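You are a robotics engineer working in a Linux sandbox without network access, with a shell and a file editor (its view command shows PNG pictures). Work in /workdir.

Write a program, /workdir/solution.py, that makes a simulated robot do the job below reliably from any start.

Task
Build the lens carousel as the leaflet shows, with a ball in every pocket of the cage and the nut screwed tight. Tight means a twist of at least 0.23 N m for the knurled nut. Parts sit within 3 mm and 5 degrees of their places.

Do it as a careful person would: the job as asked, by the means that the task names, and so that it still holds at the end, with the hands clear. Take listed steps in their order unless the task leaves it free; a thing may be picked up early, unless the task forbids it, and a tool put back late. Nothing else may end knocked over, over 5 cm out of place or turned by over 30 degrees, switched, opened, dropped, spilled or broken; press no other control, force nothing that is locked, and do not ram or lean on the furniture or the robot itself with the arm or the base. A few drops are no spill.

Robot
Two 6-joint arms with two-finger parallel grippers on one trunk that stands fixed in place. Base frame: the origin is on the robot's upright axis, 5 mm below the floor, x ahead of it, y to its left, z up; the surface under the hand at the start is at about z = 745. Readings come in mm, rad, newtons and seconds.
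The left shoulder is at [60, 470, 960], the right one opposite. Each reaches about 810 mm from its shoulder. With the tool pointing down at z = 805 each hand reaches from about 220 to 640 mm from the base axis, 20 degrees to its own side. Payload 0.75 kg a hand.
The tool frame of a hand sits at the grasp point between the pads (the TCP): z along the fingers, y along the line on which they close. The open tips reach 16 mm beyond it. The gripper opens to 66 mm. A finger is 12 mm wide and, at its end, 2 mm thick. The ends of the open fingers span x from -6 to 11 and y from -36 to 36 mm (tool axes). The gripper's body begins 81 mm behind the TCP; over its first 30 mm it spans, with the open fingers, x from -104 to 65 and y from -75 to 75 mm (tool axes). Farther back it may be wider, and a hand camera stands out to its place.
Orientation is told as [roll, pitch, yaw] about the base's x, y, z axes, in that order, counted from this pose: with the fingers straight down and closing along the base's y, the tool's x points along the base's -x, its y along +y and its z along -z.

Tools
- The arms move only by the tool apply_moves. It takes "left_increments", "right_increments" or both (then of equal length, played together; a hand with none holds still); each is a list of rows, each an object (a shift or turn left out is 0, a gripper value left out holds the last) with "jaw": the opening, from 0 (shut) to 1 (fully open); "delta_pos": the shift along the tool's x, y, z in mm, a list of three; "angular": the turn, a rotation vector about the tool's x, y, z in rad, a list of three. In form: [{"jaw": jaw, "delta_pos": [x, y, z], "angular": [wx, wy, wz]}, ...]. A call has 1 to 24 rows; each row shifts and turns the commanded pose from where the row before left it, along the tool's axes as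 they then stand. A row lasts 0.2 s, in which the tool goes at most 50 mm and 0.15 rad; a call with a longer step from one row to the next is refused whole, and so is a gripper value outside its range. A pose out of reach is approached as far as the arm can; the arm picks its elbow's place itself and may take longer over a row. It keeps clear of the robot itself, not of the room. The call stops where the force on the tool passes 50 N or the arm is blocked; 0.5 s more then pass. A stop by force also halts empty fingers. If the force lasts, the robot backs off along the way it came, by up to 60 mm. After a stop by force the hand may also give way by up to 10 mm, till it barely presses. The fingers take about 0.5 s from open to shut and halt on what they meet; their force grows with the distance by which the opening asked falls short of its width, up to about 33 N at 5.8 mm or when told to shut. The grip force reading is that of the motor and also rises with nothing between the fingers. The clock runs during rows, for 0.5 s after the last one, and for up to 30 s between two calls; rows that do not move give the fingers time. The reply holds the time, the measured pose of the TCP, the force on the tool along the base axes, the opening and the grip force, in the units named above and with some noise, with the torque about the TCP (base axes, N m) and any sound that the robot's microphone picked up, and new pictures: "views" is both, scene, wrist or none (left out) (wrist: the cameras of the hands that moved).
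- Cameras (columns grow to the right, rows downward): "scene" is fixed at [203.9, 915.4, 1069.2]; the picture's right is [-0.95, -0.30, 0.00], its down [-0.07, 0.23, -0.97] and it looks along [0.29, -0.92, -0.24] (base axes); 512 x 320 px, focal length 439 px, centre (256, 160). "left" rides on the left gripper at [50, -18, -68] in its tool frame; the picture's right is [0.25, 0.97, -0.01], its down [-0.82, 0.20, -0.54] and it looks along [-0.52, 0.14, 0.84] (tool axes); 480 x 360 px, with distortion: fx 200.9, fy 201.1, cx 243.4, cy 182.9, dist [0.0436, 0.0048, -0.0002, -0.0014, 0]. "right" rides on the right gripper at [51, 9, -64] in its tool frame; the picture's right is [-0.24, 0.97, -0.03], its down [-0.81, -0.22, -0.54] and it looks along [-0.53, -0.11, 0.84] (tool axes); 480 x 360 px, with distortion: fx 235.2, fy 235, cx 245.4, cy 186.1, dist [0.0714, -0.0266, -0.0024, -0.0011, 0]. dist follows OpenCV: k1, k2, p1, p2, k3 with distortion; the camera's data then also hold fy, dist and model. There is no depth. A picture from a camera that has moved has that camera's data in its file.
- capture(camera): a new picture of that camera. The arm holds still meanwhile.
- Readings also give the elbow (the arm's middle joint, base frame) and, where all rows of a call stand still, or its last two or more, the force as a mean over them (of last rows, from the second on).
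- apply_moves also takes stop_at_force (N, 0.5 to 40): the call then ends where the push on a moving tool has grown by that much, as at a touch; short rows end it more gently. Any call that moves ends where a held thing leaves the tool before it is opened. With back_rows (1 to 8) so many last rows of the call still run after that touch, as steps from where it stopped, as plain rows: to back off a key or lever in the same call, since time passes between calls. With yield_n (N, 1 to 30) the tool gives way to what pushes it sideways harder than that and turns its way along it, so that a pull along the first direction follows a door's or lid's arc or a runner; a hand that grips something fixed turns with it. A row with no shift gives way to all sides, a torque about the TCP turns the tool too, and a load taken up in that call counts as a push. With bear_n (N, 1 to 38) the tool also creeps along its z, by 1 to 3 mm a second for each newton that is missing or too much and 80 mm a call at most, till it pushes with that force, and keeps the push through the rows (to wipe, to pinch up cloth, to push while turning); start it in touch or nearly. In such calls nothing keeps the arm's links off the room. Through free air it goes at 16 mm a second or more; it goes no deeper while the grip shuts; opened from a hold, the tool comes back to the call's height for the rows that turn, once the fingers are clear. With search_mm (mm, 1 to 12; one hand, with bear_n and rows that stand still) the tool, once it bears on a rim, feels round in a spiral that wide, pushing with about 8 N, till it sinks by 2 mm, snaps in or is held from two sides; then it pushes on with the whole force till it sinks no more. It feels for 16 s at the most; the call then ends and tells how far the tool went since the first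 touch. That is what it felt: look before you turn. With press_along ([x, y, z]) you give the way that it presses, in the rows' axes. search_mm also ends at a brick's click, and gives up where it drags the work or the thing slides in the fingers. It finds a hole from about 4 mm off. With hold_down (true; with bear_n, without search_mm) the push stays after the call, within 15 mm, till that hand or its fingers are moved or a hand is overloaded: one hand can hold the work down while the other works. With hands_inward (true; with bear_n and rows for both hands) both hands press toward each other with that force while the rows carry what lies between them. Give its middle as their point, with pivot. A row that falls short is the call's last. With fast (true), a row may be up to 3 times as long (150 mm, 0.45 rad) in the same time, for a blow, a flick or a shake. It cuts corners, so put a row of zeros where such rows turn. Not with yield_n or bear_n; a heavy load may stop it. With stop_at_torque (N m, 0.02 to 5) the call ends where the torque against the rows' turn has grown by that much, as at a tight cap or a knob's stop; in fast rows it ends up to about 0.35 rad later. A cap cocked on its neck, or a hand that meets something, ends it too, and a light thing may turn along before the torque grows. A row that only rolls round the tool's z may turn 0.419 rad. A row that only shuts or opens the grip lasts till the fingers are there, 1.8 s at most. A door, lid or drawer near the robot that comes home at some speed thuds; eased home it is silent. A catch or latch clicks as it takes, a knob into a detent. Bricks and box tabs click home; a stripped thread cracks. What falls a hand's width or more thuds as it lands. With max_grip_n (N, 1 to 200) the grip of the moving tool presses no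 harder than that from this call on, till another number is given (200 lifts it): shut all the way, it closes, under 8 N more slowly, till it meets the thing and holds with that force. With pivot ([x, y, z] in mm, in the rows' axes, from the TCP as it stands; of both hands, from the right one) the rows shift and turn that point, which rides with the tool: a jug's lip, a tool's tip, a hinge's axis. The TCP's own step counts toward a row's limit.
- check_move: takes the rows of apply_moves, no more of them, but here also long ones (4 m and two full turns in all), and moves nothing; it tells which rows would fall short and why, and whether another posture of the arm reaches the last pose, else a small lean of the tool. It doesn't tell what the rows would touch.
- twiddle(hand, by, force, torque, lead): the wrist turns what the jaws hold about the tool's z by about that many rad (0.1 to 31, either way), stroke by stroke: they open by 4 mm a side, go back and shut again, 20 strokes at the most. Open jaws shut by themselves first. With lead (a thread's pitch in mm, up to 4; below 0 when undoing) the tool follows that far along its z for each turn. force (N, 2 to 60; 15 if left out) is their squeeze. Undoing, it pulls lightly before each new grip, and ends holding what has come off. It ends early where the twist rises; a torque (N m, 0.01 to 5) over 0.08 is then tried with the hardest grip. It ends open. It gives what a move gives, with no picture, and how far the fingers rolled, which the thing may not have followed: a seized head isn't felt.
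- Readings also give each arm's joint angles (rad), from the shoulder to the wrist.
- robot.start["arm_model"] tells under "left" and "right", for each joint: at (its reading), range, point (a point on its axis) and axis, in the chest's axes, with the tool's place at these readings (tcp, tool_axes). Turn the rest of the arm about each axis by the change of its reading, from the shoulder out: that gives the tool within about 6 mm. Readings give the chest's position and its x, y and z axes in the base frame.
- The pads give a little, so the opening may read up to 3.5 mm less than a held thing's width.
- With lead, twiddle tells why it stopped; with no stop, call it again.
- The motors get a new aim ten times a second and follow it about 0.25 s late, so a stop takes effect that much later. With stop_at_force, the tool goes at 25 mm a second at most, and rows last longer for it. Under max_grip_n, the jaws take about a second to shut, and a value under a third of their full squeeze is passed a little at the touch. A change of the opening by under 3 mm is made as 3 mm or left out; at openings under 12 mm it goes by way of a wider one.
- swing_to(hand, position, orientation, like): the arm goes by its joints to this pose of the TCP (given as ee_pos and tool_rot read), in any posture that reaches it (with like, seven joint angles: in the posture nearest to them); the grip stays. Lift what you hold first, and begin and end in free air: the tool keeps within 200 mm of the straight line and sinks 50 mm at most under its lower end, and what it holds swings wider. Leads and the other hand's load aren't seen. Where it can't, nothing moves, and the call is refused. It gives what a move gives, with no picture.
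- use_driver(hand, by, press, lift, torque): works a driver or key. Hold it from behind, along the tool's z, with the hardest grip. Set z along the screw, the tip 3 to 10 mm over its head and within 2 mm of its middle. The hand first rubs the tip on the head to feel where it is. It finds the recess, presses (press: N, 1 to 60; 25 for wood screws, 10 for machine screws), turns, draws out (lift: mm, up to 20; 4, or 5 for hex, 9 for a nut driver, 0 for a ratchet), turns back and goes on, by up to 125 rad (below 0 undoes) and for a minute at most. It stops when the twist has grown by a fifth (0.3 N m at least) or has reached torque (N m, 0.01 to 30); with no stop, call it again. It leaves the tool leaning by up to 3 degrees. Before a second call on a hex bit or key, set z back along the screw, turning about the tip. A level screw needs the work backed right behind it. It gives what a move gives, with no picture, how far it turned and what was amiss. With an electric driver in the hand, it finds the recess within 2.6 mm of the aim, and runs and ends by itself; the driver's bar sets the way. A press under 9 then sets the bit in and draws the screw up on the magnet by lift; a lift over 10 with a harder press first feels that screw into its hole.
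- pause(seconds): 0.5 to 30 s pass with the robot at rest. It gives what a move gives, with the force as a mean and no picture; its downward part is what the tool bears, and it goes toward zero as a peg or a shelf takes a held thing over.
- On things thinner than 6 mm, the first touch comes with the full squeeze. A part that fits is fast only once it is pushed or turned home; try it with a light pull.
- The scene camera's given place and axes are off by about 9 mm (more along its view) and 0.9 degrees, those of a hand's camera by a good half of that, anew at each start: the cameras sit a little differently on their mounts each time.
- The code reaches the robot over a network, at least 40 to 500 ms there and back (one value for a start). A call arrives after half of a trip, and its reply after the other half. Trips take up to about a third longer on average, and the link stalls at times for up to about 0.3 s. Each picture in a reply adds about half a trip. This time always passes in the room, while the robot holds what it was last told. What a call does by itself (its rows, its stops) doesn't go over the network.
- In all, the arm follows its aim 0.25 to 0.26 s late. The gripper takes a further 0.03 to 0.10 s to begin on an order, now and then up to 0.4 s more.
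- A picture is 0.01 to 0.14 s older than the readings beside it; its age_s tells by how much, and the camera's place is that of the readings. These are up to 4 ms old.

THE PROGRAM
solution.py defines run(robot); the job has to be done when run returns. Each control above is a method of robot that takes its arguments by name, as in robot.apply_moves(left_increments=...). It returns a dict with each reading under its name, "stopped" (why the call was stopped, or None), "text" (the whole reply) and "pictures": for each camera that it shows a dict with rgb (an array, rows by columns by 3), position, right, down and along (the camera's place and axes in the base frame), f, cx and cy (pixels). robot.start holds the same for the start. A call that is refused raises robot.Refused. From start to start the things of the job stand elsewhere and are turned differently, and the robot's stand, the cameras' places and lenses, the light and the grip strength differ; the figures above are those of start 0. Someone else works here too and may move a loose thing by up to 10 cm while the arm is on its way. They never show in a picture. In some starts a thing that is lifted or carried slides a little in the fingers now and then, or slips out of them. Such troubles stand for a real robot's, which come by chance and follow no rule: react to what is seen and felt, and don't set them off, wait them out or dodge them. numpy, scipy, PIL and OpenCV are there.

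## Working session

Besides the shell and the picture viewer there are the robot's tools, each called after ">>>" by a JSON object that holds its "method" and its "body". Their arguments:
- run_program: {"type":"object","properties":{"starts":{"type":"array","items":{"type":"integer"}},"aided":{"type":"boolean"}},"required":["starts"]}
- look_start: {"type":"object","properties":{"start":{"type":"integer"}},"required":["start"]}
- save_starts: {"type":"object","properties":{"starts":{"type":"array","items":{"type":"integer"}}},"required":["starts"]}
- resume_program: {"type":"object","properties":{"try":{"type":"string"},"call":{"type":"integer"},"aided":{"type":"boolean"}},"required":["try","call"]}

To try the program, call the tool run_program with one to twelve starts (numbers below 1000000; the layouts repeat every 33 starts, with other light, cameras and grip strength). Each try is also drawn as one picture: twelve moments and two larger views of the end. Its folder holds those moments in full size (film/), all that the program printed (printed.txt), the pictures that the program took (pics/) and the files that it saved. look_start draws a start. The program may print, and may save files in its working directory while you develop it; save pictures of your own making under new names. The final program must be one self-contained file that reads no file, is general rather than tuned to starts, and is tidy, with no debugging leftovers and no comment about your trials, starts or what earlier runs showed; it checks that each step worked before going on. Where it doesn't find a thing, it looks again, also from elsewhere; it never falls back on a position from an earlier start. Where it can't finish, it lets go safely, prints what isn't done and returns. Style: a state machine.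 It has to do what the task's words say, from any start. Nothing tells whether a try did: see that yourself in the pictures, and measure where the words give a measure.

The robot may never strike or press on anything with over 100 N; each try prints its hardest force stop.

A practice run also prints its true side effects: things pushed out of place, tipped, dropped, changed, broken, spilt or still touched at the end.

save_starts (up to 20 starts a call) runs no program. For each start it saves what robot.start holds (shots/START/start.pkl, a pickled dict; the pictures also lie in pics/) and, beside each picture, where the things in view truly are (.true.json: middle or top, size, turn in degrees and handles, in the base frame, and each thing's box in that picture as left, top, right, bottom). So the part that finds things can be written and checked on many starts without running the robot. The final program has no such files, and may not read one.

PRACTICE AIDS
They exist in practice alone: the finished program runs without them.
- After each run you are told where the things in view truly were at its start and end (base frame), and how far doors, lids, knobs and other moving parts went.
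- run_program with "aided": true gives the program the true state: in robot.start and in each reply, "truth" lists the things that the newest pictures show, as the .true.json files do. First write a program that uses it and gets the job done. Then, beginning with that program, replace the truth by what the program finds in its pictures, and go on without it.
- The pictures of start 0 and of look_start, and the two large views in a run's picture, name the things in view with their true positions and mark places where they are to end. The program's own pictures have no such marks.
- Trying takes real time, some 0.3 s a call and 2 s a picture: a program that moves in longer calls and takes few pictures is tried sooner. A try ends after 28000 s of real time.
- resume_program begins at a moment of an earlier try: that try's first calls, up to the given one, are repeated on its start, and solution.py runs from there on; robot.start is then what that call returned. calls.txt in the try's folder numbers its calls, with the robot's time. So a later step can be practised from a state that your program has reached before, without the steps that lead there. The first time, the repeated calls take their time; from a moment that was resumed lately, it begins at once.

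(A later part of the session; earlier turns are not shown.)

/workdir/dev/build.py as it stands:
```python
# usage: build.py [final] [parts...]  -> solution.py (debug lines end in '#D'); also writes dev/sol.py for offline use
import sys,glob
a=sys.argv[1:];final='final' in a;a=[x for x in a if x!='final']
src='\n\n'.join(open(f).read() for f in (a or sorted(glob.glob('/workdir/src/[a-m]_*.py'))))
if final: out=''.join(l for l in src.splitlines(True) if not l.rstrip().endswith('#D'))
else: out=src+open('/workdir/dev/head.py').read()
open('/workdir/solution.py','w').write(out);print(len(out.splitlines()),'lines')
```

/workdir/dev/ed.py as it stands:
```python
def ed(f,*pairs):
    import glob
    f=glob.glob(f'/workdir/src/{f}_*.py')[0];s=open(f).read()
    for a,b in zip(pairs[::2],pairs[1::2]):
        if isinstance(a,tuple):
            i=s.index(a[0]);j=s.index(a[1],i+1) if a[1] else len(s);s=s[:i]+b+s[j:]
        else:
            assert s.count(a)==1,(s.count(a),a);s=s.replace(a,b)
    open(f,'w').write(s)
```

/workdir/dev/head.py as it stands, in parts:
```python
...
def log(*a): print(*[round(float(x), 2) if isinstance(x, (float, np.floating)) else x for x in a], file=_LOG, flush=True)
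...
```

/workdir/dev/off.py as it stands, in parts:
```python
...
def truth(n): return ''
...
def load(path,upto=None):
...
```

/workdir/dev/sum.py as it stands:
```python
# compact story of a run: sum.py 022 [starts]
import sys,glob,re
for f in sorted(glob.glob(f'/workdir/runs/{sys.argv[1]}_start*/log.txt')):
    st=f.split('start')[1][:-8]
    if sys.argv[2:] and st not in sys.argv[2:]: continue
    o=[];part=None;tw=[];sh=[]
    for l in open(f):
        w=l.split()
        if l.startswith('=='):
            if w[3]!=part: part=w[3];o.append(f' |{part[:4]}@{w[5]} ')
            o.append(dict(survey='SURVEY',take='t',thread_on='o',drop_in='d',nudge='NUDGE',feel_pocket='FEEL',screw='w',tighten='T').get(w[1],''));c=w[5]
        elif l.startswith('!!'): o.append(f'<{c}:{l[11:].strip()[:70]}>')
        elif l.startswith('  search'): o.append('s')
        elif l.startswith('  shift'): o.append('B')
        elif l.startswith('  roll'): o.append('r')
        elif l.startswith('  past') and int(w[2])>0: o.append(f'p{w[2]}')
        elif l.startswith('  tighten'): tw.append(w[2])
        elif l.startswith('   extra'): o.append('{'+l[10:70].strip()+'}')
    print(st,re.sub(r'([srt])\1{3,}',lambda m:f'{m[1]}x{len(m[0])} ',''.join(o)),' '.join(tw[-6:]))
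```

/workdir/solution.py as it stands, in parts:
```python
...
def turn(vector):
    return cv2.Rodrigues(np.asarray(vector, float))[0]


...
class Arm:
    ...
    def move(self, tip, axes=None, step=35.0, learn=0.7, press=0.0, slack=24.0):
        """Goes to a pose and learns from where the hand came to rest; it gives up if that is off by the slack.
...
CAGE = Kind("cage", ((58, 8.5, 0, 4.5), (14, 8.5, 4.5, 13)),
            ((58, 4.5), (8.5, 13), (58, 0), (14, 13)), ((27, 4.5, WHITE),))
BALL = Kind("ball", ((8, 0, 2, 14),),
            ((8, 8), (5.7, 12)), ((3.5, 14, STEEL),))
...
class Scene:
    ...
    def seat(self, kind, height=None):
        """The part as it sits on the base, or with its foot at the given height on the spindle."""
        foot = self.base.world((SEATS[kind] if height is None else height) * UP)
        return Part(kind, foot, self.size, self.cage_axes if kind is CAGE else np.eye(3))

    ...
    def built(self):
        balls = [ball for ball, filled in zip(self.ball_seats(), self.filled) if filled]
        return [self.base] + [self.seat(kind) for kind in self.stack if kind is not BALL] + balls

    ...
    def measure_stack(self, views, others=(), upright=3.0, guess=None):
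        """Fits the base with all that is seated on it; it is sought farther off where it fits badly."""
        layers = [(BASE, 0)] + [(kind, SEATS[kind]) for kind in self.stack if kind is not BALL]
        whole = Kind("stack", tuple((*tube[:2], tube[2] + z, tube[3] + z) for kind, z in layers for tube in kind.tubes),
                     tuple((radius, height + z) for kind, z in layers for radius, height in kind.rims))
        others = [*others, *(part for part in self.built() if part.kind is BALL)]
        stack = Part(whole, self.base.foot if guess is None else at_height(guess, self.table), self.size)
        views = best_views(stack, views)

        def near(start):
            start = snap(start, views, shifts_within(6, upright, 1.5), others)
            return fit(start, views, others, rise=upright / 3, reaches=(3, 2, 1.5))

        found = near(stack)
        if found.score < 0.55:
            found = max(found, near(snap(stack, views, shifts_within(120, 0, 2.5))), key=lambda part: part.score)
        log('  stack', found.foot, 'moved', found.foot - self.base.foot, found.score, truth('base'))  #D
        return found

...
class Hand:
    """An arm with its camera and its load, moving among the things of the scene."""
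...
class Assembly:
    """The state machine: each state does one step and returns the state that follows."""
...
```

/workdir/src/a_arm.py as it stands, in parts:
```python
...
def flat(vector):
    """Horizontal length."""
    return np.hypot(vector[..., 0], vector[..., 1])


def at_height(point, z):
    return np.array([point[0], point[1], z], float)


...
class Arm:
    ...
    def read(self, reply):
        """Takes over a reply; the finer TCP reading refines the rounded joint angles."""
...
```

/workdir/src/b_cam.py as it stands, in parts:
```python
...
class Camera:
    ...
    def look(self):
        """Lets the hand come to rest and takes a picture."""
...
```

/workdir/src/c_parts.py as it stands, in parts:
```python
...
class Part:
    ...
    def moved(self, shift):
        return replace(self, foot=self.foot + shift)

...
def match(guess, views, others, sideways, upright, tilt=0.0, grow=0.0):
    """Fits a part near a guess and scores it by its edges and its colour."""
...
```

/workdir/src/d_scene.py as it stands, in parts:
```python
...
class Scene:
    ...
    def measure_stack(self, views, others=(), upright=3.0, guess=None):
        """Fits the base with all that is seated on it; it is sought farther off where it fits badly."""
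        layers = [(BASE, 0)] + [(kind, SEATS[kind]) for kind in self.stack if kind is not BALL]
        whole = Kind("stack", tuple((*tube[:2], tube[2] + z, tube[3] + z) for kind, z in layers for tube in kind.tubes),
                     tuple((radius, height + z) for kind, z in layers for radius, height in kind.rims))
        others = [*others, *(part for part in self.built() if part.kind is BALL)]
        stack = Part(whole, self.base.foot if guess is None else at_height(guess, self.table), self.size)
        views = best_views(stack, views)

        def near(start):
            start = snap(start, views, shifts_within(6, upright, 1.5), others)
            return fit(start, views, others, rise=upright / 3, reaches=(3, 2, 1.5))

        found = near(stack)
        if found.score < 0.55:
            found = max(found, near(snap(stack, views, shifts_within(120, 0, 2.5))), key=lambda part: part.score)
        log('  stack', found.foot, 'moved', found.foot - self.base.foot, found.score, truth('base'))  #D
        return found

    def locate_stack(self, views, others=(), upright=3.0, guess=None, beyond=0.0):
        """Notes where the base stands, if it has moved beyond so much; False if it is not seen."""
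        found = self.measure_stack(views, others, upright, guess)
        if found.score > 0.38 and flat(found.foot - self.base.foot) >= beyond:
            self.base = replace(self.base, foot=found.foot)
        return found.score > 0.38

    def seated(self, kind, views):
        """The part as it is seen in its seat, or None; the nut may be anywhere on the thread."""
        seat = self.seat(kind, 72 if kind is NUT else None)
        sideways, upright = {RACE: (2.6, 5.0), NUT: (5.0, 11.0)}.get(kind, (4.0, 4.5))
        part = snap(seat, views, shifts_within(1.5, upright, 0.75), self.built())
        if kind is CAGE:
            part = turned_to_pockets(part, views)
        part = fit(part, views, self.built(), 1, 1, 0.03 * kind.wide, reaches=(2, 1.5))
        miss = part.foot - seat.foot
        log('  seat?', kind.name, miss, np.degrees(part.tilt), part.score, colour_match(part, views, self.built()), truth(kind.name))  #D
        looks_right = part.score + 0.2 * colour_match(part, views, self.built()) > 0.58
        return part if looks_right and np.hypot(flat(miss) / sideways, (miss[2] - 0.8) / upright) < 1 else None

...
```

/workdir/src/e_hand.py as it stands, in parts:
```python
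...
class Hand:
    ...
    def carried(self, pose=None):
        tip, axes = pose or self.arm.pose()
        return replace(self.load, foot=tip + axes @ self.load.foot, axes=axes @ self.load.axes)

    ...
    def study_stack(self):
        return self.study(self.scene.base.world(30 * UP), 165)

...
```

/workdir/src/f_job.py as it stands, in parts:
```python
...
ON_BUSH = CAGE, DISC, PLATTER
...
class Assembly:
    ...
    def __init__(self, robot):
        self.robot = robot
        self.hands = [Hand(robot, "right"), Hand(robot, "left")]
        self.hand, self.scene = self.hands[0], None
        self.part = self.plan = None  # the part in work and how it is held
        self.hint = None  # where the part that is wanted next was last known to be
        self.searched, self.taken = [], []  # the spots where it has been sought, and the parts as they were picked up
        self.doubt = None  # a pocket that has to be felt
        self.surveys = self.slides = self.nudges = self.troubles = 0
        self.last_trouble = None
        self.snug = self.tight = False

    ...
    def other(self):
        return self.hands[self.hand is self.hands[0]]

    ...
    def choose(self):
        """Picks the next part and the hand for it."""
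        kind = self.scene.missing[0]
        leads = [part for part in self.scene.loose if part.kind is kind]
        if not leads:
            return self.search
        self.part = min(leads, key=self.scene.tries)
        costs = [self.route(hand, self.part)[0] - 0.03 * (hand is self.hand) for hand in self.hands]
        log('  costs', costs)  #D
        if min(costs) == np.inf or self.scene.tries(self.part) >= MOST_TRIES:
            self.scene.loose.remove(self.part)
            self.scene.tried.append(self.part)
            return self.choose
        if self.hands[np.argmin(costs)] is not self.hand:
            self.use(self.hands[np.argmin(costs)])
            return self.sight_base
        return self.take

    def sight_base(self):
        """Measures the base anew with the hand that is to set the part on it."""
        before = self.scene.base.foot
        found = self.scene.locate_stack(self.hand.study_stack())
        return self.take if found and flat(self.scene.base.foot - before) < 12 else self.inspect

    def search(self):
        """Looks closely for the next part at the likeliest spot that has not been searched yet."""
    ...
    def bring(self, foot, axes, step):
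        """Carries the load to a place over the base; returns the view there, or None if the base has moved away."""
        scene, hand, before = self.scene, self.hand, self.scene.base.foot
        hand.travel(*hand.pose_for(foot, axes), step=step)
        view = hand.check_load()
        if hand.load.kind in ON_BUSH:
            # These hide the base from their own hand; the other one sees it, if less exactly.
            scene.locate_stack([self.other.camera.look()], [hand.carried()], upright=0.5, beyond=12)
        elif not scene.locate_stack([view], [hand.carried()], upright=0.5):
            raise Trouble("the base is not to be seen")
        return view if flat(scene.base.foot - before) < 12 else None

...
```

```bash
cd /workdir && awk '/== take left platter/{c++} c==1' runs/030_start105/log.txt | cut -c1-175 | head -64
```

```text
== take left platter 776.5 456
   mv l [433.6 422.  837.1] e [-1.8 -5.8  1.2] trim [-4.1 -0.5  1.2] F [3.3, -0.8, -1.3] 65.8
   mv l [436.4 481.9 837.1] e [-1.6 -1.1 -1. ] trim [-2.9  3.6  0.3] F [-1.5, 0.1, 0.6] 65.8
  close platter [460.1 444.9 740.5] d [ 3.8 -6.  -3.2] 0.53 0.77 lead 0.75 [(445, 456, 743, 0, -48)]
  plan 0.0 [ -6.2   0.  100. ]
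   mv l [460.2 445.  782. ] e [-0.8 -2.5 -0. ] trim [-1.7  4.4  1. ] F [-2.6, -0.1, -0.5] 58.7
   mv l [460.2 445.  770. ] e [-0.  -0.3 -0.7] trim [-1.2  6.1  1. ] F [0.9, -0.3, 0.7] 58.7
   mv l [460.2 445.  753.4] e [-0.6  1.1  0.2] trim [-1.2  6.2  1.3] F [0.6, -0.5, 1.5] 58.7
  grip platter -1.59 e [-0.4  1.4  0.2]
   mv l [460.2 445.  783.4] e [-0.4  0.4 -0.7] trim [-1.   5.7  1.3] F [0.2, -0.7, -4.2] 41.4
  load platter [ 0.7  0.1 -1.2] at [ 0.3  0.1 12. ] tilt 0.38 score 0.73 [459.2 445.4 770.7] [(445, 457, 771, 0, -48)]
== thread_on left platter 794.0 467
   mv l [459.6 445.4 823.2] e [-1.1 -0.2 -1.4] trim [-0.6  5.5  1.8] F [0.7, 0.1, -3.4] 41.4
   mv l [351.7 116.9 844.6] e [-0.   5.3 -1.3] trim [0.1 5.6 2.8] F [-2.6, 3.0, -1.8] 41.4
  load platter [0.4 0.  0.1] at [ 0.7  0.2 12. ] tilt 1.3 score 0.77 [351.6 123.3 831.3] [(342, 133, 831, 1, -95)]
  stack [353.1 129.4 733.3] moved [ 1.5 12.2  0. ] 0.58 [(343, 127, 734, 0, -62)]
   mv l [353.5 128.7 844.7] e [ 2.2  1.8 -1.3] trim [0.1 1.9 3.7] F [3.5, -4.1, -3.3] 41.4
  load platter [ 0.  0. -0.] at [ 0.7  0.2 12. ] tilt 0.43 score 0.77 [355.  131.6 831.4] [(346, 142, 833, 0, -94)]
  stack [353.1 129.9 733.3] moved [0.  0.5 0. ] 0.58 [(343, 127, 734, 0, -62)]
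   mv l [353.5 128.7 837. ] e [0.7 0.3 2.1] trim [-1.4  0.6  4.6] F [-0.9, 0.8, -0.7] 41.4
   mv l [353.5 128.7 830.5] e [ 1.  -0.3  0.1] trim [-1.9  0.4  3.1] F [0.7, -0.9, -1.1] 41.4
   mv l [353.5 128.7 830.5] e [ 0.6 -0.3 -0.2] trim [-2.3  0.5  3.1] F [2.2, -0.9, -2.6] 41.4
   mv l [353.5 128.7 819.5] e [-0.7 -1.5 -0.2] trim [-2.5  0.6  3.1] F [0.4, -1.3, 0.4] 41.4
  past platter 0 [ 0.7 -1.6 -6.2] [(343, 138, 808, 0, -94)] [(343, 127, 734, 0, -62)]
   mv l [353.5 128.7 813.2] e [-0.4 -1.7  1.9] trim [-2.5  0.6  3.1] F [-0.5, -0.4, 6.3] 41.4
   mv l [353.5 128.7 813.2] e [-0.4 -1.6  1.9] trim [-2.4  1.2  2.4] F [-0.9, 0.8, 11.8] 41.4
   mv l [353.5 128.7 813.2] e [-0.4 -1.8  1.9] trim [-2.2  1.8  1.8] F [-0.9, -0.2, 13.3] 41.4
   mv l [353.5 128.7 813.2] e [-0.2 -1.8  1.8] trim [-2.1  2.4  1.1] F [-0.6, -0.9, 13.0] 41.4
   mv l [353.5 128.7 802.2] e [ 0.1 -2.  13. ] trim [-2.   3.1  0.5] F [-8.3, 7.7, 26.2] 41.4
   mv l [353.5 128.7 808.2] e [ 0.2 -2.1  7. ] trim [-2.   3.1  0.5] F [-6.5, 6.9, 22.9] 41.4 press 8.168918412976902
   mv l [352.4 128.1 808.2] e [ 1.3 -1.2  7.1] trim [-2.1  3.5  0.5] F [-2.9, 2.1, 28.9] 41.4 press 8.168918412976902
   mv l [354.1 127.1 808.2] e [-0.2 -0.4  6.9] trim [-2.3  3.7  0.5] F [-5.4, 4.6, 22.5] 41.4 press 8.168918412976902
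   mv l [355.6 128.6 808.2] e [-1.6 -2.2  6.8] trim [-2.3  3.8  0.5] F [-6.7, 5.4, 21.8] 41.4 press 8.168918412976902
   mv l [355.  130.6 808.2] e [-0.7 -4.   6.9] trim [-2.   4.2  0.5] F [-2.2, -0.7, 25.9] 41.4 press 8.168918412976902
   mv l [353.  131.3 808.2] e [ 1.3 -4.6  6.9] trim [-1.9  5.   0.5] F [-0.6, -3.5, 25.0] 41.4 press 8.168918412976902
   mv l [351.1 130.4 808.2] e [ 3.  -3.4  7. ] trim [-2.1  6.   0.5] F [3.4, -5.3, 18.2] 41.4 press 8.168918412976902
   mv l [350.3 128.4 808.2] e [ 3.7 -1.4  7. ] trim [-2.7  6.6  0.5] F [0.8, -0.7, 17.5] 41.4 press 8.168918412976902
   mv l [351.  126.3 808.2] e [2.9 0.7 7. ] trim [-3.5  6.9  0.5] F [0.5, -0.7, 17.4] 41.4 press 8.168918412976902
   mv l [352.8 125.1 808.2] e [1.1 1.9 6.9] trim [-4.   6.8  0.5] F [-1.0, 3.8, 18.4] 41.4 press 8.168918412976902
   mv l [355.  125.1 808.2] e [-0.9  1.8  7.1] trim [-4.3  6.4  0.5] F [-4.2, 4.0, 21.4] 41.4 press 8.168918412976902
   mv l [356.8 126.3 808.2] e [-2.6  0.4  6.9] trim [-4.1  6.   0.5] F [-3.5, 3.5, 19.6] 41.4 press 8.168918412976902
   mv l [357.7 128.3 808.2] e [-3.4 -1.7  6.8] trim [-3.5  5.9  0.5] F [-7.3, 4.9, 22.9] 41.4 press 8.168918412976902
   mv l [357.5 130.4 808.2] e [-3.  -4.   6.9] trim [-2.9  6.3  0.5] F [-5.8, 1.1, 21.9] 41.4 press 8.168918412976902
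   mv l [356.3 132.2 808.2] e [-1.8 -5.5  6.9] trim [-2.3  7.1  0.5] F [-0.6, -4.8, 24.5] 41.4 press 8.168918412976902
   mv l [354.4 133.3 808.2] e [ 0.1 -6.3  6.8] trim [-1.9  8.2  0.5] F [1.9, -9.0, 18.5] 41.4 press 8.168918412976902
   mv l [352.3 133.4 808.2] e [ 2. -6.  7.] trim [-1.9  9.5  0.5] F [4.9, -11.8, 16.1] 41.4 press 8.168918412976902
   mv l [350.3 132.5 808.2] e [ 3.8 -5.   7. ] trim [-2.3 10.7  0.5] F [6.7, -11.3, 17.3] 41.4 press 8.168918412976902
   mv l [348.9 130.8 808.2] e [ 5.1 -3.4  6.9] trim [-3.1 11.7  0.5] F [5.6, -9.8, 13.6] 41.4 press 8.168918412976902
   mv l [348.2 128.8 808.2] e [ 5.4 -1.2  7. ] trim [-4.1 12.4  0.5] F [6.3, -10.5, 13.5] 41.4 press 8.168918412976902
   mv l [348.5 126.6 808.2] e [4.1 1.3 7.2] trim [-5.2 12.6  0.5] F [5.3, -7.2, 13.7] 41.4 press 8.168918412976902
   mv l [349.6 124.7 808.2] e [3.  3.2 7. ] trim [-6.  12.3  0.5] F [4.3, -4.5, 13.7] 41.4 press 8.168918412976902
   mv l [351.3 123.4 808.2] e [1.3 4.4 7.1] trim [-6.7 11.7  0.5] F [1.4, -1.5, 15.5] 41.4 press 8.168918412976902
   mv l [353.4 122.9 808.2] e [-0.7  4.8  7.1] trim [-6.9 10.8  0.5] F [-0.8, 0.3, 17.6] 41.4 press 8.168918412976902
   mv l [352.7 127.7 827.3] e [-5.2  3.5  1.3] trim [-6.8  9.9  0.5] F [2.5, -3.0, -3.3] 41.4
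   mv l [353.5 128.7 844.7] e [-3.9  8.5 -6.4] trim [-3.1  7.4 -0.4] F [-1.4, 1.1, -2.9] 41.4
  load platter [-0.5 -0.  -0.1] at [ 0.2  0.2 12. ] tilt 0.47 score 0.78 [349.6 136.9 827.2] [(340, 147, 828, 1, -93)]
  stack [353.2 129.9 733.4] moved [0.2 0.5 0. ] 0.58 [(343, 127, 734, 0, -62)]
   mv l [353.3 128.9 836.9] e [0.6 2.8 1.2] trim [-0.4  1.8  4. ] F [-1.9, 3.5, -2.0] 41.4
   mv l [353.3 128.9 830.4] e [ 1.4 -0.5  0.6] trim [-0.8 -0.1  3.2] F [-2.4, 2.8, -1.1] 41.4
   mv l [353.3 128.9 830.4] e [ 0.1 -0.3 -1.6] trim [-1.3  0.   3. ] F [3.2, -4.2, -2.8] 41.4
   mv l [353.3 128.9 819.4] e [-1.  -1.6  0.4] trim [-1.3  0.1  3.5] F [0.6, -0.6, 1.2] 41.4
  past platter 0 [ 0.6 -1.8 -5.6] [(343, 138, 809, 0, -93)] [(343, 127, 734, 0, -62)]
   mv l [353.3 128.9 813.1] e [-0.3 -1.5  1.9] trim [-1.3  0.1  3.5] F [-0.3, -1.9, 3.8] 41.4
   mv l [353.3 128.9 813.1] e [-0.6 -1.5  1.9] trim [-1.2  0.7  2.9] F [-2.8, 1.4, 0.1] 41.4
```

```bash
cd /workdir && grep -a -E "^  (search|found steel|found ball)" runs/030_start95/log.txt | cut -c1-220; grep -a -n "^  close" runs/030_start95/log.txt | cut -c1-150 | tail -8
```

```text
  found ball [([259, 408, 748], 0.68), ([288, 261, 747], 0.67), ([306, 236, 742], 0.63), ([285, 349, 743], 0.62), ([263, 436, 744], 0.57), ([491, 283, 744], 0.45), ([390, 262, 743], 0.41), ([411, 278, 744], 0.39), ([535,
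  search [350.3 325.  743.9] [] [(309, 65, 764, 78, 168), (353, 108, 764, 56, 155), (712, 415, 741, 101, 93)]
  search [240.3 325.  743.9] [] [(309, 65, 764, 78, 168), (353, 108, 764, 56, 155), (712, 415, 741, 101, 93)]
  search [460.3 325.  743.9] [] [(309, 65, 764, 78, 168), (353, 108, 764, 56, 155), (712, 415, 741, 101, 93)]
  search [350.3 185.  743.9] [] [(309, 65, 764, 78, 168), (353, 108, 764, 56, 155), (712, 415, 741, 101, 93)]
  search [350.3 465.  743.9] [] [(309, 65, 764, 78, 168), (353, 108, 764, 56, 155), (712, 415, 741, 101, 93)]
  search [240.3 185.  743.9] [] [(309, 65, 764, 78, 168), (353, 108, 764, 56, 155), (712, 415, 741, 101, 93)]
  search [240.3 465.  743.9] [] [(309, 65, 764, 78, 168), (353, 108, 764, 56, 155), (712, 415, 741, 101, 93)]
  search [460.3 185.  743.9] [] [(309, 65, 764, 78, 168), (353, 108, 764, 56, 155), (712, 415, 741, 101, 93)]
  search [460.3 465.  743.9] [] [(309, 65, 764, 78, 168), (353, 108, 764, 56, 155), (712, 415, 741, 101, 93)]
  search [570.3 325.  743.9] [] [(309, 65, 764, 78, 168), (353, 108, 764, 56, 155), (712, 415, 741, 101, 93)]
  search [570.3 185.  743.9] [] [(309, 65, 764, 78, 168), (353, 108, 764, 56, 155), (712, 415, 741, 101, 93)]
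  search [570.3 465.  743.9] [] [(309, 65, 764, 78, 168), (353, 108, 764, 56, 155), (712, 415, 741, 101, 93)]
  search [350.3  45.  743.9] [] [(309, 65, 764, 78, 168), (353, 108, 764, 56, 155), (712, 415, 741, 101, 93)]
  search [350.3 605.  743.9] [] [(309, 65, 764, 78, 168), (353, 108, 764, 56, 155), (712, 415, 741, 101, 93)]
  search [240.3  45.  743.9] [] [(309, 65, 764, 78, 168), (353, 108, 764, 56, 155), (712, 415, 741, 101, 93)]
  search [240.3 605.  743.9] [] [(309, 65, 764, 78, 168), (353, 108, 764, 56, 155), (712, 415, 741, 101, 93)]
  search [460.3  45.  743.9] [] [(309, 65, 764, 78, 168), (353, 108, 764, 56, 155), (712, 415, 741, 101, 93)]
  search [460.3 605.  743.9] [] [(309, 65, 764, 78, 168), (353, 108, 764, 56, 155), (712, 415, 741, 101, 93)]
  search [680.3 325.  743.9] [([710.0, 410.0, 737.0], 0.22)] [(309, 65, 764, 78, 168), (353, 108, 764, 56, 155), (712, 415, 741, 101, 93)]
415:  close ball [398.8 264.6 744.9] d [9.2 2.9 1.9] 0.0 0.56 lead 0.41 [(402, 269, 751, 64, -105)]
447:  close ball [420.2 282.4 746.7] d [9.  4.2 2.7] 0.0 0.4 lead 0.39 [(424, 285, 751, 69, 163)]
474:  close ball [527.4 376.2 737.2] d [-7.5 -0.4 -6.6] 0.0 0.0 lead 0.28 [(712, 415, 741, 101, 93)]
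581:  close ball [710.5 410.  736.8] d [ 0.7 -0.1 -0.2] 0.0 0.47 lead 0.22 [(712, 415, 741, 101, 93)]
621:  close disc [ 403.3 -120.8  742.8] d [-0.4  0.1  0.2] 0.49 0.76 lead 0.77 [(408, -117, 742, 0, 124)]
665:  close platter [412.8 395.  743.7] d [ 1.4  1.4 -0.7] 0.21 0.71 lead 0.79 [(414, 398, 742, 0, 168)]
708:  close washer [ 450.  -306.5  750.6] d [-0.9 -1.5  1.1] 0.0 0.73 lead 0.71 [(456, -301, 750, 0, -90)]
740:  close nut [ 468.6 -229.   743. ] d [-1.6 -1.3  0.7] 0.0 0.76 lead 0.86 [(474, -224, 742, 0, 127)]
```

```bash
cd /workdir && cat > tmp/oth.py <<'E'
import glob,re,sys
for f in sorted(glob.glob(f'/workdir/runs/0{sys.argv[1]}_start*/log.txt')):
    out=[];on=False
    for l in open(f):
        m=re.match(r'== (\w+) (\w+) (\S+)',l)
        if m: on=m[1]=='thread_on' and m[3] in('cage','disc','platter');tag=m[2][0]+m[3][0]
        m=re.match(r'  stack \[(.*?)\] moved \[(.*?)\] (\S+)',l)
        if m and on: out.append(tag+':'+','.join(f'{float(x):.0f}' for x in m[2].split()[:2])+'/'+m[3][1:])
    print(f.split('start')[1][:-8],' '.join(out),end=' || ')
E
python tmp/oth.py '2[89]'; python tmp/oth.py 30; grep -a -E "^calib|^mount" runs/030_start105/log.txt runs/029_start105/log.txt
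```

```text
73 rc:-1,3/.56 ld:3,8/.59 lp:3,6/.53 || 74 rc:1,1/.6 ld:1,-4/.52 lp:0,-2/.48 || 75 rc:-0,11/.53 rd:1,6/.64 lp:-0,-2/.48 || 76 rc:0,5/.59 ld:-1,1/.59 lp:-0,1/.47 || 77 rc:-1,-5/.67 ld:1,1/.53 lp:2,2/.53 || 78 rc:-0,-1/.55 rd:1,-3/.73 lp:1,3/.58 || 79 rc:0,-0/.6 ld:2,2/.6 lp:2,1/.55 || 80 rc:0,0/.52 rd:1,-1/.65 lp:1,-2/.62 || 82 rc:-2,5/.54 rd:-1,3/.63 lp:-0,-3/.5 || 84 rc:0,-4/.54 rd:1,4/.67 lp:1,2/.49 || 100 lc:2,7/.57 rd:-2,4/.72 lp:1,6/.53 || 101 rc:1,-3/.62 ld:-1,-1/.61 lp:-1,-1/.5 || 102 rc:0,-0/.55 rd:-1,3/.67 lp:1,6/.55 || 103 rc:-0,1/.57 rd:0,2/.72 lp:1,-2/.53 || 104  || 105 rc:-1,-9/.6 ld:2,11/.6 lp:2,11/.56 || 81 rc:1,1/.55 ld:1,1/.61 lp:1,2/.51 || 85 rc:-2,4/.56 ld:0,-8/.64 lp:-1,-8/.55 || 86 rc:2,4/.52 rd:0,4/.66 lp:1,4/.5 || 99 rc:1,-3/.6 rd:2,-5/.69 lp:-2,-7/.52 || 101 rc:-0,-5/.61 rd:-1,-3/.73 lp:-1,-1/.53 || 104 rc:1,7/.6 ld:0,7/.54 lp:-1,5/.52 || 105 rc:-1,-5/.6 ld:2,11/.6 lp:2,12/.58 lp:0,0/.58 lp:0,0/.58 lp:2,12/.56 || 81 rc:-1,6/.54 rd:-1,1/.71 lp:1,2/.54 || 88 rc:-1,-3/.55 rd:0,-5/.68 lp:-1,0/.52 || 89 rc:1,-5/.54 rd:-0,-3/.66 lp:2,-2/.5 || 91 rc:-0,1/.61 rd:-0,2/.7 lp:0,-1/.61 || 93 rc:2,-4/.6 rd:1,-3/.65 lp:-0,-3/.48 || 94 rc:2,-0/.58 rd:2,1/.69 lp:-0,2/.57 || 95 rc:-0,-2/.6 rd:-1,0/.75 lp:-0,-2/.57 || runs/030_start105/log.txt:mount right [-3.7 -2.1 -3.8  0.3 -0.1  0.6] 0.1 1.0
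runs/030_start105/log.txt:mount left [-0.6  2.6 -1.   0.5 -0.2 -1.5] 0.05 1.0
runs/030_start105/log.txt:calib [-0.   0.2  0.2 -6.2  0.8 -5.8  0.3  2.2 -0.6  0.3  0.8 -0.8  4.7 -6.5  0.  -0.3 -2.2  0.6] [(422, 259), (817, 489), (701, 425)] 0.71
runs/029_start105/log.txt:mount right [-3.7 -2.1 -3.8  0.3 -0.1  0.6] 0.1 1.0
runs/029_start105/log.txt:mount left [-0.6  2.6 -1.   0.5 -0.2 -1.5] 0.05 1.0
runs/029_start105/log.txt:calib [ 0.1  0.2  0.9 -6.2 -0.  -5.8  0.5  1.1 -0.   0.5  0.8 -0.7  4.7 -6.6  0.2 -0.5 -1.1  0. ] [(431, 250), (870, 474), (683, 417)] 0.73
```

```bash
cd /workdir && cat > tmp/e.py <<'E'
exec(open('/workdir/dev/ed.py').read())
ed('d',('    def locate_stack(','    def seated('),'''    def locate_stack(self, views, others=(), upright=3.0, guess=None):
        """Notes where the base stands; False if it is not seen."""
        found = self.measure_stack(views, others, upright, guess)
        if found:
            self.base = replace(self.base, foot=found.foot)
        return bool(found)

''','''        """Fits the base with all that is seated on it; it is sought farther off where it fits badly."""''',
'''        """Fits the base with all that is seated on it, also farther off where it fits badly; None if it is not seen."""''',
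'''found.score, truth('base'))  #D
        return found
''','''found.score, truth('base'))  #D
        return found if found.score > 0.38 else None
''')
ed('f','''        self.doubt = None  # a pocket that has to be felt
''','''        self.doubt = None  # a pocket that has to be felt
        self.watched = None  # the base as the parked hand last saw it
''',
'''            return self.sight_base
        return self.take
''','''            return self.sight_base
        return self.sight_base if kind in ON_BUSH else self.take
''',
'''        found = self.scene.locate_stack(self.hand.study_stack())
''','''        found = self.scene.locate_stack(self.hand.study_stack())
        if self.part.kind in ON_BUSH:
            self.watched = self.scene.measure_stack([self.other.camera.look()], upright=0.5)
''',
'''            # These hide the base from their own hand; the other one sees it, if less exactly.
            scene.locate_stack([self.other.camera.look()], [hand.carried()], upright=0.5, beyond=12)
''','''            # These hide the base from their own hand, but the other one sees whether it has moved.
            seen = scene.measure_stack([self.other.camera.look()], [hand.carried()], upright=0.5)
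            if seen and self.watched and flat(seen.foot - self.watched.foot) > 5:
                scene.base, self.watched = scene.base.moved(at_height(seen.foot - self.watched.foot, 0)), seen
''')
E
python tmp/e.py; python dev/build.py final && python dev/lint.py; python dev/build.py; grep -n "def snap" -A 14 src/c_parts.py | head -5; grep -n "class Part" -A 32 src/c_parts.py
```

```text
1878 lines
undefined set()
1930 lines
224:def snap(part, views, shifts, others=()):
225-    """The part moved by that one of the shifts at which its outline agrees best with the views."""
226-    total = np.zeros(len(shifts))
227-    for view in views:
228-        points, _, normal = part.visible(view, others)
89:class Part:
90-    """A part somewhere in the room; its foot is the middle of its underside."""
91-    kind: Kind
92-    foot: np.ndarray
93-    size: float
94-    axes: np.ndarray = field(default_factory=lambda: np.eye(3))
95-    score: float = 0.0
96-
97-    @property
98-    def tilt(self):
99-        return np.arccos(np.clip(self.axes[2, 2], -1, 1))
100-
101-    def world(self, points):
102-        return self.foot + self.size * points @ self.axes.T
103-
104-    def local(self, points):
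105-        return (points - self.foot) @ self.axes / self.size
106-
107-    def changed(self, x):
108-        """Shifted (mm), turned (hundredths of a rad) and grown (percent)."""
109-        return replace(self, foot=self.foot + x[:3], axes=turn(x[3:6] / 100) @ self.axes,
110-                       size=self.size * (1 + x[6] / 100))
111-
112-    def moved(self, shift):
113-        return replace(self, foot=self.foot + shift)
114-
115-    def tipped(self, slant):
116-        """Leaning by this turn from the upright, with the middle of its top where it is."""
117-        axes = turn(slant)
118-        return replace(self, foot=self.foot + self.size * self.kind.height * (self.axes - axes)[:, 2], axes=axes)
119-
120-    def surface(self):
121-        """Points all over the part."""
```

```bash
cd /workdir && cat > tmp/e.py <<'E'
exec(open('/workdir/dev/ed.py').read())
ed('d','''        others = [*others, *(part for part in self.built() if part.kind is BALL)]
''','''        others = [*others, *(part for part in self.built() if part.kind is BALL),
                  *(part for part in self.loose if flat(part.foot - self.base.foot) < 100)]
''')
E
python tmp/e.py; python dev/build.py; cat dev/build.py; cat >> solution.py <<'E'

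# ---- stress test: cocked cage
_lower = Hand.lower
def lower(self, height):
    if self.load.kind is CAGE:
        _lower(self, height + 7)
        self.arm.move(self.arm.tip, self.arm.goal[1] @ turn([0.12, 0.12, 0]), learn=0)
    else: _lower(self, height)
Hand.lower = lower
_choose = Assembly.choose
def choose(self):
    if CAGE in self.scene.stack:
        if getattr(self, 'forced', 0): log('end', truth('cage'), truth('base')); self.troubles = 99; return None
        self.forced = 1; self.part = self.scene.seat(CAGE); return self.press_home
    return _choose(self)
Assembly.choose = choose
E
```

```text
1931 lines
# usage: build.py [final] [parts...]  -> solution.py (debug lines end in '#D'); also writes dev/sol.py for offline use
import sys,glob
a=sys.argv[1:];final='final' in a;a=[x for x in a if x!='final']
src='\n\n'.join(open(f).read() for f in (a or sorted(glob.glob('/workdir/src/[a-m]_*.py'))))
if final: out=''.join(l for l in src.splitlines(True) if not l.rstrip().endswith('#D'))
else: out=src+open('/workdir/dev/head.py').read()
open('/workdir/solution.py','w').write(out);print(len(out.splitlines()),'lines')
```

>>> {"method": "run_program", "body": {"starts": [105,81,96,77,74,85], "aided": true}}

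```text
start 105: the program ran to its end; ended at 1456 s after 809 calls; force stops 0; side effects: none; picture: runs/031_start105/film.png
truly, at the start (base frame, mm): spindle base middle [450.0, 158.0, 774.0], turned -90.0 degrees; grooved race middle [494.0, -42.0, 753.0], turned -95.0 degrees; bronze bush middle [309.0, -179.0, 764.0], turned 125.0 degrees; ball cage middle [539.0, -235.0, 749.0], turned -18.0 degrees; steel ball middle [317.0, 513.0, 750.0], turned 149.0 degrees; steel ball middle [347.0, 363.0, 750.0], turned -108.0 degrees; steel ball middle [311.0, 409.0, 750.0], turned 111.0 degrees; steel ball middle [329.0, 383.0, 750.0], turned -2.0 degrees; steel ball middle [338.0, 326.0, 750.0], turned -92.0 degrees; steel ball middle [370.0, 300.0, 750.0], turned -105.0 degrees; steel ball middle [494.0, 345.0, 750.0], turned -21.0 degrees; steel ball middle [453.0, 345.0, 750.0], turned -23.0 degrees; steel ball middle [580.0, 411.0, 742.0], turned 21.0 degrees; thrust disc middle [362.0, -35.0, 748.0], turned 62.0 degrees; acacia platter middle [443.0, 462.0, 755.0], turned -49.0 degrees; brass washer middle [385.0, -204.0, 751.0], turned -73.0 degrees
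truly, at the end (base frame, mm): spindle base middle [318.0, 137.0, 774.0], turned -85.0 degrees; grooved race middle [317.0, 137.0, 753.0], turned -51.0 degrees; bronze bush middle [575.0, -235.0, 741.0], turned -96.0 degrees; ball cage middle [317.0, 138.0, 762.0], turned -28.0 degrees; steel ball middle [317.0, 513.0, 750.0], turned 149.0 degrees; steel ball middle [347.0, 363.0, 750.0], turned -108.0 degrees; steel ball middle [311.0, 409.0, 750.0], turned 111.0 degrees; steel ball middle [329.0, 383.0, 750.0], turned -2.0 degrees; steel ball middle [338.0, 326.0, 750.0], turned -92.0 degrees; steel ball middle [370.0, 300.0, 750.0], turned -105.0 degrees; steel ball middle [494.0, 345.0, 750.0], turned -21.0 degrees; steel ball middle [453.0, 345.0, 750.0], turned -23.0 degrees; steel ball middle [580.0, 411.0, 742.0], turned 21.0 degrees; thrust disc middle [362.0, -35.0, 748.0], turned 62.0 degrees; acacia platter middle [443.0, 462.0, 755.0], turned -49.0 degrees; brass washer middle [385.0, -204.0, 751.0], turned -73.0 degrees
Not done: the ball is not in place; the disc is not in place; the platter is not in place; the washer is not in place; the nut is not in place; the nut is not tight
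The last trouble was: the right hand cannot get there

start 81: the program ran to its end; ended at 952 s after 525 calls; force stops 0; side effects: none; picture: runs/031_start81/film.png
truly, at the start (base frame, mm): spindle base middle [459.0, 95.0, 775.0], turned -81.0 degrees; grooved race middle [511.0, -96.0, 753.0], turned 67.0 degrees; bronze bush middle [425.0, -201.0, 764.0], turned 131.0 degrees; ball cage middle [508.0, -234.0, 748.0], turned 62.0 degrees; steel ball middle [336.0, 262.0, 750.0], turned -12.0 degrees; steel ball middle [365.0, 433.0, 750.0], turned 172.0 degrees; steel ball middle [331.0, 420.0, 750.0], turned 80.0 degrees; steel ball middle [478.0, 273.0, 750.0], turned 77.0 degrees; steel ball middle [339.0, 307.0, 754.0], turned -94.0 degrees; steel ball middle [569.0, 289.0, 750.0], turned -180.0 degrees; steel ball middle [585.0, 362.0, 750.0], turned 2.0 degrees; steel ball middle [486.0, 243.0, 750.0], turned -15.0 degrees; steel ball middle [594.0, 394.0, 750.0], turned 166.0 degrees; thrust disc middle [373.0, -87.0, 747.0], turned -143.0 degrees; acacia platter middle [485.0, 398.0, 754.0], turned 53.0 degrees; brass washer middle [397.0, -267.0, 750.0], turned 95.0 degrees
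truly, at the end (base frame, mm): spindle base middle [338.0, 86.0, 775.0], turned -56.0 degrees; grooved race middle [338.0, 86.0, 753.0], turned 121.0 degrees; bronze bush middle [338.0, 86.0, 778.0], turned 135.0 degrees; ball cage middle [339.0, 85.0, 762.0], turned 92.0 degrees; steel ball middle [336.0, 262.0, 750.0], turned -12.0 degrees; steel ball middle [365.0, 433.0, 750.0], turned 172.0 degrees; steel ball middle [331.0, 420.0, 750.0], turned 80.0 degrees; steel ball middle [478.0, 273.0, 750.0], turned 77.0 degrees; steel ball middle [339.0, 307.0, 754.0], turned -94.0 degrees; steel ball middle [569.0, 289.0, 750.0], turned -180.0 degrees; steel ball middle [585.0, 362.0, 750.0], turned 2.0 degrees; steel ball middle [486.0, 243.0, 750.0], turned -15.0 degrees; steel ball middle [594.0, 394.0, 750.0], turned 166.0 degrees; thrust disc middle [373.0, -88.0, 747.0], turned -144.0 degrees; acacia platter middle [485.0, 398.0, 754.0], turned 53.0 degrees; brass washer middle [396.0, -268.0, 750.0], turned 95.0 degrees
Not done: the ball is not in place; the disc is not in place; the platter is not in place; the washer is not in place; the nut is not in place; the nut is not tight
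The last trouble was: the right hand cannot get there

start 96: the program ran to its end; ended at 262 s after 174 calls; force stops 0; side effects: none; picture: runs/031_start96/film.png
truly, at the start (base frame, mm): spindle base middle [526.0, -12.0, 786.0], turned -81.0 degrees; grooved race middle [502.0, -184.0, 765.0], turned 99.0 degrees; bronze bush middle [432.0, -258.0, 775.0], turned -6.0 degrees; ball cage middle [550.0, -366.0, 761.0], turned 158.0 degrees; steel ball middle [464.0, 172.0, 762.0], turned 22.0 degrees; steel ball middle [323.0, 317.0, 766.0], turned -91.0 degrees; steel ball middle [303.0, 273.0, 762.0], turned 21.0 degrees; steel ball middle [332.0, 243.0, 762.0], turned 17.0 degrees; steel ball middle [351.0, 166.0, 762.0], turned 45.0 degrees; steel ball middle [313.0, 138.0, 762.0], turned 59.0 degrees; steel ball middle [429.0, 146.0, 762.0], turned -38.0 degrees; steel ball middle [568.0, 182.0, 754.0], turned 118.0 degrees; steel ball middle [551.0, 237.0, 762.0], turned 88.0 degrees; thrust disc middle [373.0, -196.0, 760.0], turned -82.0 degrees; acacia platter middle [451.0, 276.0, 767.0], turned 15.0 degrees; brass washer middle [420.0, -357.0, 763.0], turned -79.0 degrees
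truly, at the end (base frame, mm): spindle base middle [404.0, -31.0, 786.0], turned -112.0 degrees; grooved race middle [404.0, -32.0, 765.0], turned 78.0 degrees; bronze bush middle [404.0, -31.0, 789.0], turned 18.0 degrees; ball cage middle [405.0, -30.0, 774.0], turned -158.0 degrees; steel ball middle [464.0, 172.0, 762.0], turned 22.0 degrees; steel ball middle [323.0, 317.0, 766.0], turned -91.0 degrees; steel ball middle [303.0, 273.0, 762.0], turned 21.0 degrees; steel ball middle [332.0, 243.0, 762.0], turned 17.0 degrees; steel ball middle [351.0, 166.0, 762.0], turned 45.0 degrees; steel ball middle [313.0, 138.0, 762.0], turned 59.0 degrees; steel ball middle [429.0, 146.0, 762.0], turned -38.0 degrees; steel ball middle [568.0, 182.0, 754.0], turned 118.0 degrees; steel ball middle [551.0, 237.0, 762.0], turned 88.0 degrees; thrust disc middle [373.0, -196.0, 760.0], turned -82.0 degrees; acacia platter middle [451.0, 276.0, 767.0], turned 15.0 degrees; brass washer middle [420.0, -357.0, 763.0], turned -79.0 degrees
Not done: the ball is not in place; the disc is not in place; the platter is not in place; the washer is not in place; the nut is not in place; the nut is not tight

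start 77: the program ran to its end; ended at 3018 s after 1553 calls; force stops 0; side effects: none; picture: runs/031_start77/film.png
truly, at the start (base frame, mm): spindle base middle [480.0, 181.0, 777.0], turned -103.0 degrees; grooved race middle [571.0, -16.0, 757.0], turned -108.0 degrees; bronze bush middle [381.0, -169.0, 767.0], turned 59.0 degrees; ball cage middle [541.0, -142.0, 752.0], turned -174.0 degrees; steel ball middle [315.0, 554.0, 758.0], turned -85.0 degrees; steel ball middle [319.0, 511.0, 758.0], turned -85.0 degrees; steel ball middle [587.0, 337.0, 745.0], turned -100.0 degrees; steel ball middle [396.0, 586.0, 754.0], turned 125.0 degrees; steel ball middle [460.0, 368.0, 754.0], turned -72.0 degrees; steel ball middle [345.0, 334.0, 754.0], turned 14.0 degrees; steel ball middle [428.0, 360.0, 759.0], turned 47.0 degrees; steel ball middle [524.0, 361.0, 759.0], turned 80.0 degrees; steel ball middle [579.0, 408.0, 745.0], turned -54.0 degrees; thrust disc middle [445.0, 15.0, 752.0], turned 74.0 degrees; acacia platter middle [450.0, 485.0, 758.0], turned -29.0 degrees; brass washer middle [434.0, -152.0, 754.0], turned -92.0 degrees
truly, at the end (base frame, mm): spindle base middle [365.0, 174.0, 777.0], turned -122.0 degrees; grooved race middle [365.0, 175.0, 757.0], turned -76.0 degrees; ball cage middle [512.0, -122.0, 764.0], turned -162.0 degrees; steel ball middle [315.0, 554.0, 758.0], turned -85.0 degrees; steel ball middle [319.0, 511.0, 758.0], turned -85.0 degrees; steel ball middle [587.0, 337.0, 745.0], turned -100.0 degrees; steel ball middle [396.0, 586.0, 754.0], turned 125.0 degrees; steel ball middle [460.0, 368.0, 754.0], turned -72.0 degrees; steel ball middle [345.0, 334.0, 754.0], turned 14.0 degrees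; steel ball middle [428.0, 360.0, 759.0], turned 47.0 degrees; steel ball middle [524.0, 361.0, 759.0], turned 80.0 degrees; steel ball middle [579.0, 408.0, 745.0], turned -54.0 degrees; thrust disc middle [445.0, 15.0, 752.0], turned 74.0 degrees; acacia platter middle [450.0, 485.0, 758.0], turned -29.0 degrees; brass washer middle [434.0, -152.0, 754.0], turned -92.0 degrees; knurled nut middle [347.0, -52.0, 745.0], turned -95.0 degrees
Not done: the cage is not in place; the ball is not in place; the disc is not in place; the platter is not in place; the washer is not in place; the nut is not in place; the nut is not tight
The last trouble was: the right hand cannot get there

start 74: the program ran to its end; ended at 400 s after 305 calls; force stops 1, the hardest at 60 N; side effects: none; picture: runs/031_start74/film.png
truly, at the start (base frame, mm): spindle base middle [429.0, 242.0, 791.0], turned -87.0 degrees; grooved race middle [498.0, 36.0, 769.0], turned -96.0 degrees; bronze bush middle [278.0, -69.0, 771.0], turned 54.0 degrees; ball cage middle [558.0, -137.0, 765.0], turned 46.0 degrees; steel ball middle [285.0, 508.0, 766.0], turned 17.0 degrees; steel ball middle [279.0, 472.0, 766.0], turned 0.0 degrees; steel ball middle [502.0, 462.0, 766.0], turned -168.0 degrees; steel ball middle [416.0, 378.0, 772.0], turned 5.0 degrees; steel ball middle [290.0, 435.0, 766.0], turned -6.0 degrees; steel ball middle [277.0, 374.0, 766.0], turned 45.0 degrees; steel ball middle [317.0, 351.0, 766.0], turned -92.0 degrees; steel ball middle [501.0, 395.0, 766.0], turned -163.0 degrees; steel ball middle [363.0, 372.0, 772.0], turned -89.0 degrees; thrust disc middle [360.0, 26.0, 764.0], turned -21.0 degrees; acacia platter middle [395.0,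 505.0, 771.0], turned -142.0 degrees; brass washer middle [400.0, -142.0, 767.0], turned -107.0 degrees
truly, at the end (base frame, mm): spindle base middle [267.0, 181.0, 791.0], turned -85.0 degrees; grooved race middle [266.0, 181.0, 769.0], turned -158.0 degrees; bronze bush middle [267.0, 180.0, 793.0], turned 61.0 degrees; ball cage middle [267.0, 179.0, 779.0], turned 133.0 degrees; steel ball middle [285.0, 508.0, 766.0], turned 17.0 degrees; steel ball middle [279.0, 472.0, 766.0], turned 0.0 degrees; steel ball middle [502.0, 462.0, 766.0], turned -168.0 degrees; steel ball middle [416.0, 378.0, 772.0], turned 5.0 degrees; steel ball middle [290.0, 435.0, 766.0], turned -6.0 degrees; steel ball middle [277.0, 374.0, 766.0], turned 45.0 degrees; steel ball middle [317.0, 351.0, 766.0], turned -92.0 degrees; steel ball middle [501.0, 395.0, 766.0], turned -163.0 degrees; steel ball middle [363.0, 372.0, 772.0], turned -89.0 degrees; thrust disc middle [357.0, 6.0, 764.0], turned -20.0 degrees; acacia platter middle [395.0, 505.0, 771.0], turned -142.0 degrees; brass washer middle [400.0, -162.0, 767.0], turned -122.0 degrees
Not done: the ball is not in place; the disc is not in place; the platter is not in place; the washer is not in place; the nut is not in place; the nut is not tight
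The last trouble was: stopped in row 1 (right hand): the force on the tool passed its limit at 60 N (the readings are from after the stop); the commanded pose is now the measured one

start 85: the program ran to its end; ended at 348 s after 240 calls; force stops 0; side effects: none; picture: runs/031_start85/film.png
truly, at the start (base frame, mm): spindle base middle [460.0, 116.0, 793.0], turned -85.0 degrees; grooved race middle [477.0, -69.0, 770.0], turned 81.0 degrees; bronze bush middle [394.0, -190.0, 781.0], turned -175.0 degrees; ball cage middle [554.0, -242.0, 765.0], turned -39.0 degrees; steel ball middle [337.0, 515.0, 772.0], turned -93.0 degrees; steel ball middle [336.0, 296.0, 767.0], turned 175.0 degrees; steel ball middle [519.0, 260.0, 767.0], turned -20.0 degrees; steel ball middle [363.0, 386.0, 767.0], turned -31.0 degrees; steel ball middle [322.0, 346.0, 767.0], turned -65.0 degrees; steel ball middle [339.0, 466.0, 773.0], turned 144.0 degrees; steel ball middle [439.0, 238.0, 758.0], turned -71.0 degrees; steel ball middle [570.0, 315.0, 767.0], turned -118.0 degrees; steel ball middle [462.0, 294.0, 767.0], turned 32.0 degrees; thrust disc middle [339.0, -71.0, 765.0], turned -162.0 degrees; acacia platter middle [473.0, 417.0, 772.0], turned 139.0 degrees; brass washer middle [377.0, -252.0, 767.0], turned 118.0 degrees
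truly, at the end (base frame, mm): spindle base middle [398.0, 108.0, 793.0], turned -87.0 degrees; grooved race middle [398.0, 108.0, 770.0], turned 125.0 degrees; bronze bush middle [398.0, 108.0, 796.0], turned -119.0 degrees; ball cage middle [398.0, 108.0, 780.0], turned -3.0 degrees; steel ball middle [337.0, 515.0, 772.0], turned -93.0 degrees; steel ball middle [336.0, 296.0, 767.0], turned 175.0 degrees; steel ball middle [519.0, 260.0, 767.0], turned -20.0 degrees; steel ball middle [363.0, 386.0, 767.0], turned -31.0 degrees; steel ball middle [322.0, 346.0, 767.0], turned -65.0 degrees; steel ball middle [339.0, 466.0, 773.0], turned 144.0 degrees; steel ball middle [439.0, 238.0, 758.0], turned -71.0 degrees; steel ball middle [570.0, 315.0, 767.0], turned -118.0 degrees; steel ball middle [462.0, 294.0, 767.0], turned 32.0 degrees; thrust disc middle [339.0, -71.0, 765.0], turned -162.0 degrees; acacia platter middle [473.0, 417.0, 772.0], turned 139.0 degrees; brass washer middle [377.0, -252.0, 767.0], turned 118.0 degrees
Not done: the ball is not in place; the disc is not in place; the platter is not in place; the washer is not in place; the nut is not in place; the nut is not tight
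```

```bash
cd /workdir && sed -i "s/nudge='NUDGE',/nudge='NUDGE',press_home='PRESS',free='F',/" dev/sum.py && python dev/sum.py 031 | cut -c1-900
```

```text
105  |None@1 SURVEY |race@39 BBto |bush@125 top3 |cage@157 top1<175:the right hand cannot get there>top2<223:the right hand cannot get there>to<271:the right hand cannot get there><287:the right hand is held up>sss{'right hand out of reach, approached as far as the arm can':}<317:right hand out of reach, approached as far as the arm can>to<340:the right hand cannot get there>to<388:the right hand cannot get there>t<419:the cage is not in the fingers>sto<460:the right hand cannot get there>to<503:the right hand cannot get there>to<546:the right hand cannot get there>sx16 SURVEYsto<704:the right hand cannot get there>to |ball@771 PRESSFEELFEEL 
74  |None@1 SURVEY |race@39 BtoFNUDGE |bush@106 to |cage@140 to |ball@184 PRESSFEELFEEL<208:the right hand cannot get there>FEEL<217:the right hand cannot get there>FEEL<226:the right hand cannot get there>FEEL<235:the right hand cannot get there>{'right hand out of reach, approached as far as the arm can':}<242:right hand out of reach, approached as far as the arm can><243:the right hand is held up>{'right hand out of reach, approached as far as the arm can':}<246:right hand out of reach, approached as far as the arm can><247:the right hand is held up><250:the right hand is held up><253:the right hand is held up><256:the right hand is held up><259:the right hand is held up><262:the right hand is held up><265:the right hand is held up><268:the right hand is held up><271:the right hand is held up><274:the right hand is held up><277:the right hand is held up><280:the right hand is held up>
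77  |None@1 SURVEY |race@39 Bto |bush@93 tsto |cage@149 top1<167:the right hand cannot get there>top1<214:the right hand cannot get there>t<250:the right hand is held up>sto<291:the right hand cannot get there><303:the right hand is held up>stop1<346:the right hand cannot get there>to<396:the right hand cannot get there>top1p1<440:the right hand cannot get there>sx19 SURVEYto<614:stopped in row 2 (right hand): the held thing left the tool; the comma>sto<650:the right hand cannot get there>to<697:the right hand cannot get there>top1<742:the right hand cannot get there>sx29 SURVEYto<955:the right hand cannot get there>to<998:the right hand cannot get there>to<1044:the right hand cannot get there>sx39 SURVEYto<1301:the right hand cannot get there>top1p1<1346:the right hand cannot get there>top1<1395:the right hand cannot get there>sx29  
81  |None@1 SURVEY |race@39 Bto{'right hand out of reach, approached as far as the arm can':}<76:right hand out of reach, approached as far as the arm can><91:the right hand is held up><94:the right hand is held up>FNUDGE |bush@121 to |cage@156 to<175:the right hand cannot get there>top1<220:the right hand cannot get there>top1<268:the right hand cannot get there>sx21 SURVEYtop1 |ball@467 PRESSFEELFEELFEEL 
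85  |None@1 SURVEY |race@39 Btop1 |bush@103 top1 |cage@136 to |ball@173 PRESSFEELFEELFEELFEEL 
96  |None@1 SURVEY |race@39 Btop1 |bush@94 to |cage@124 to |ball@163 PRESS 
```

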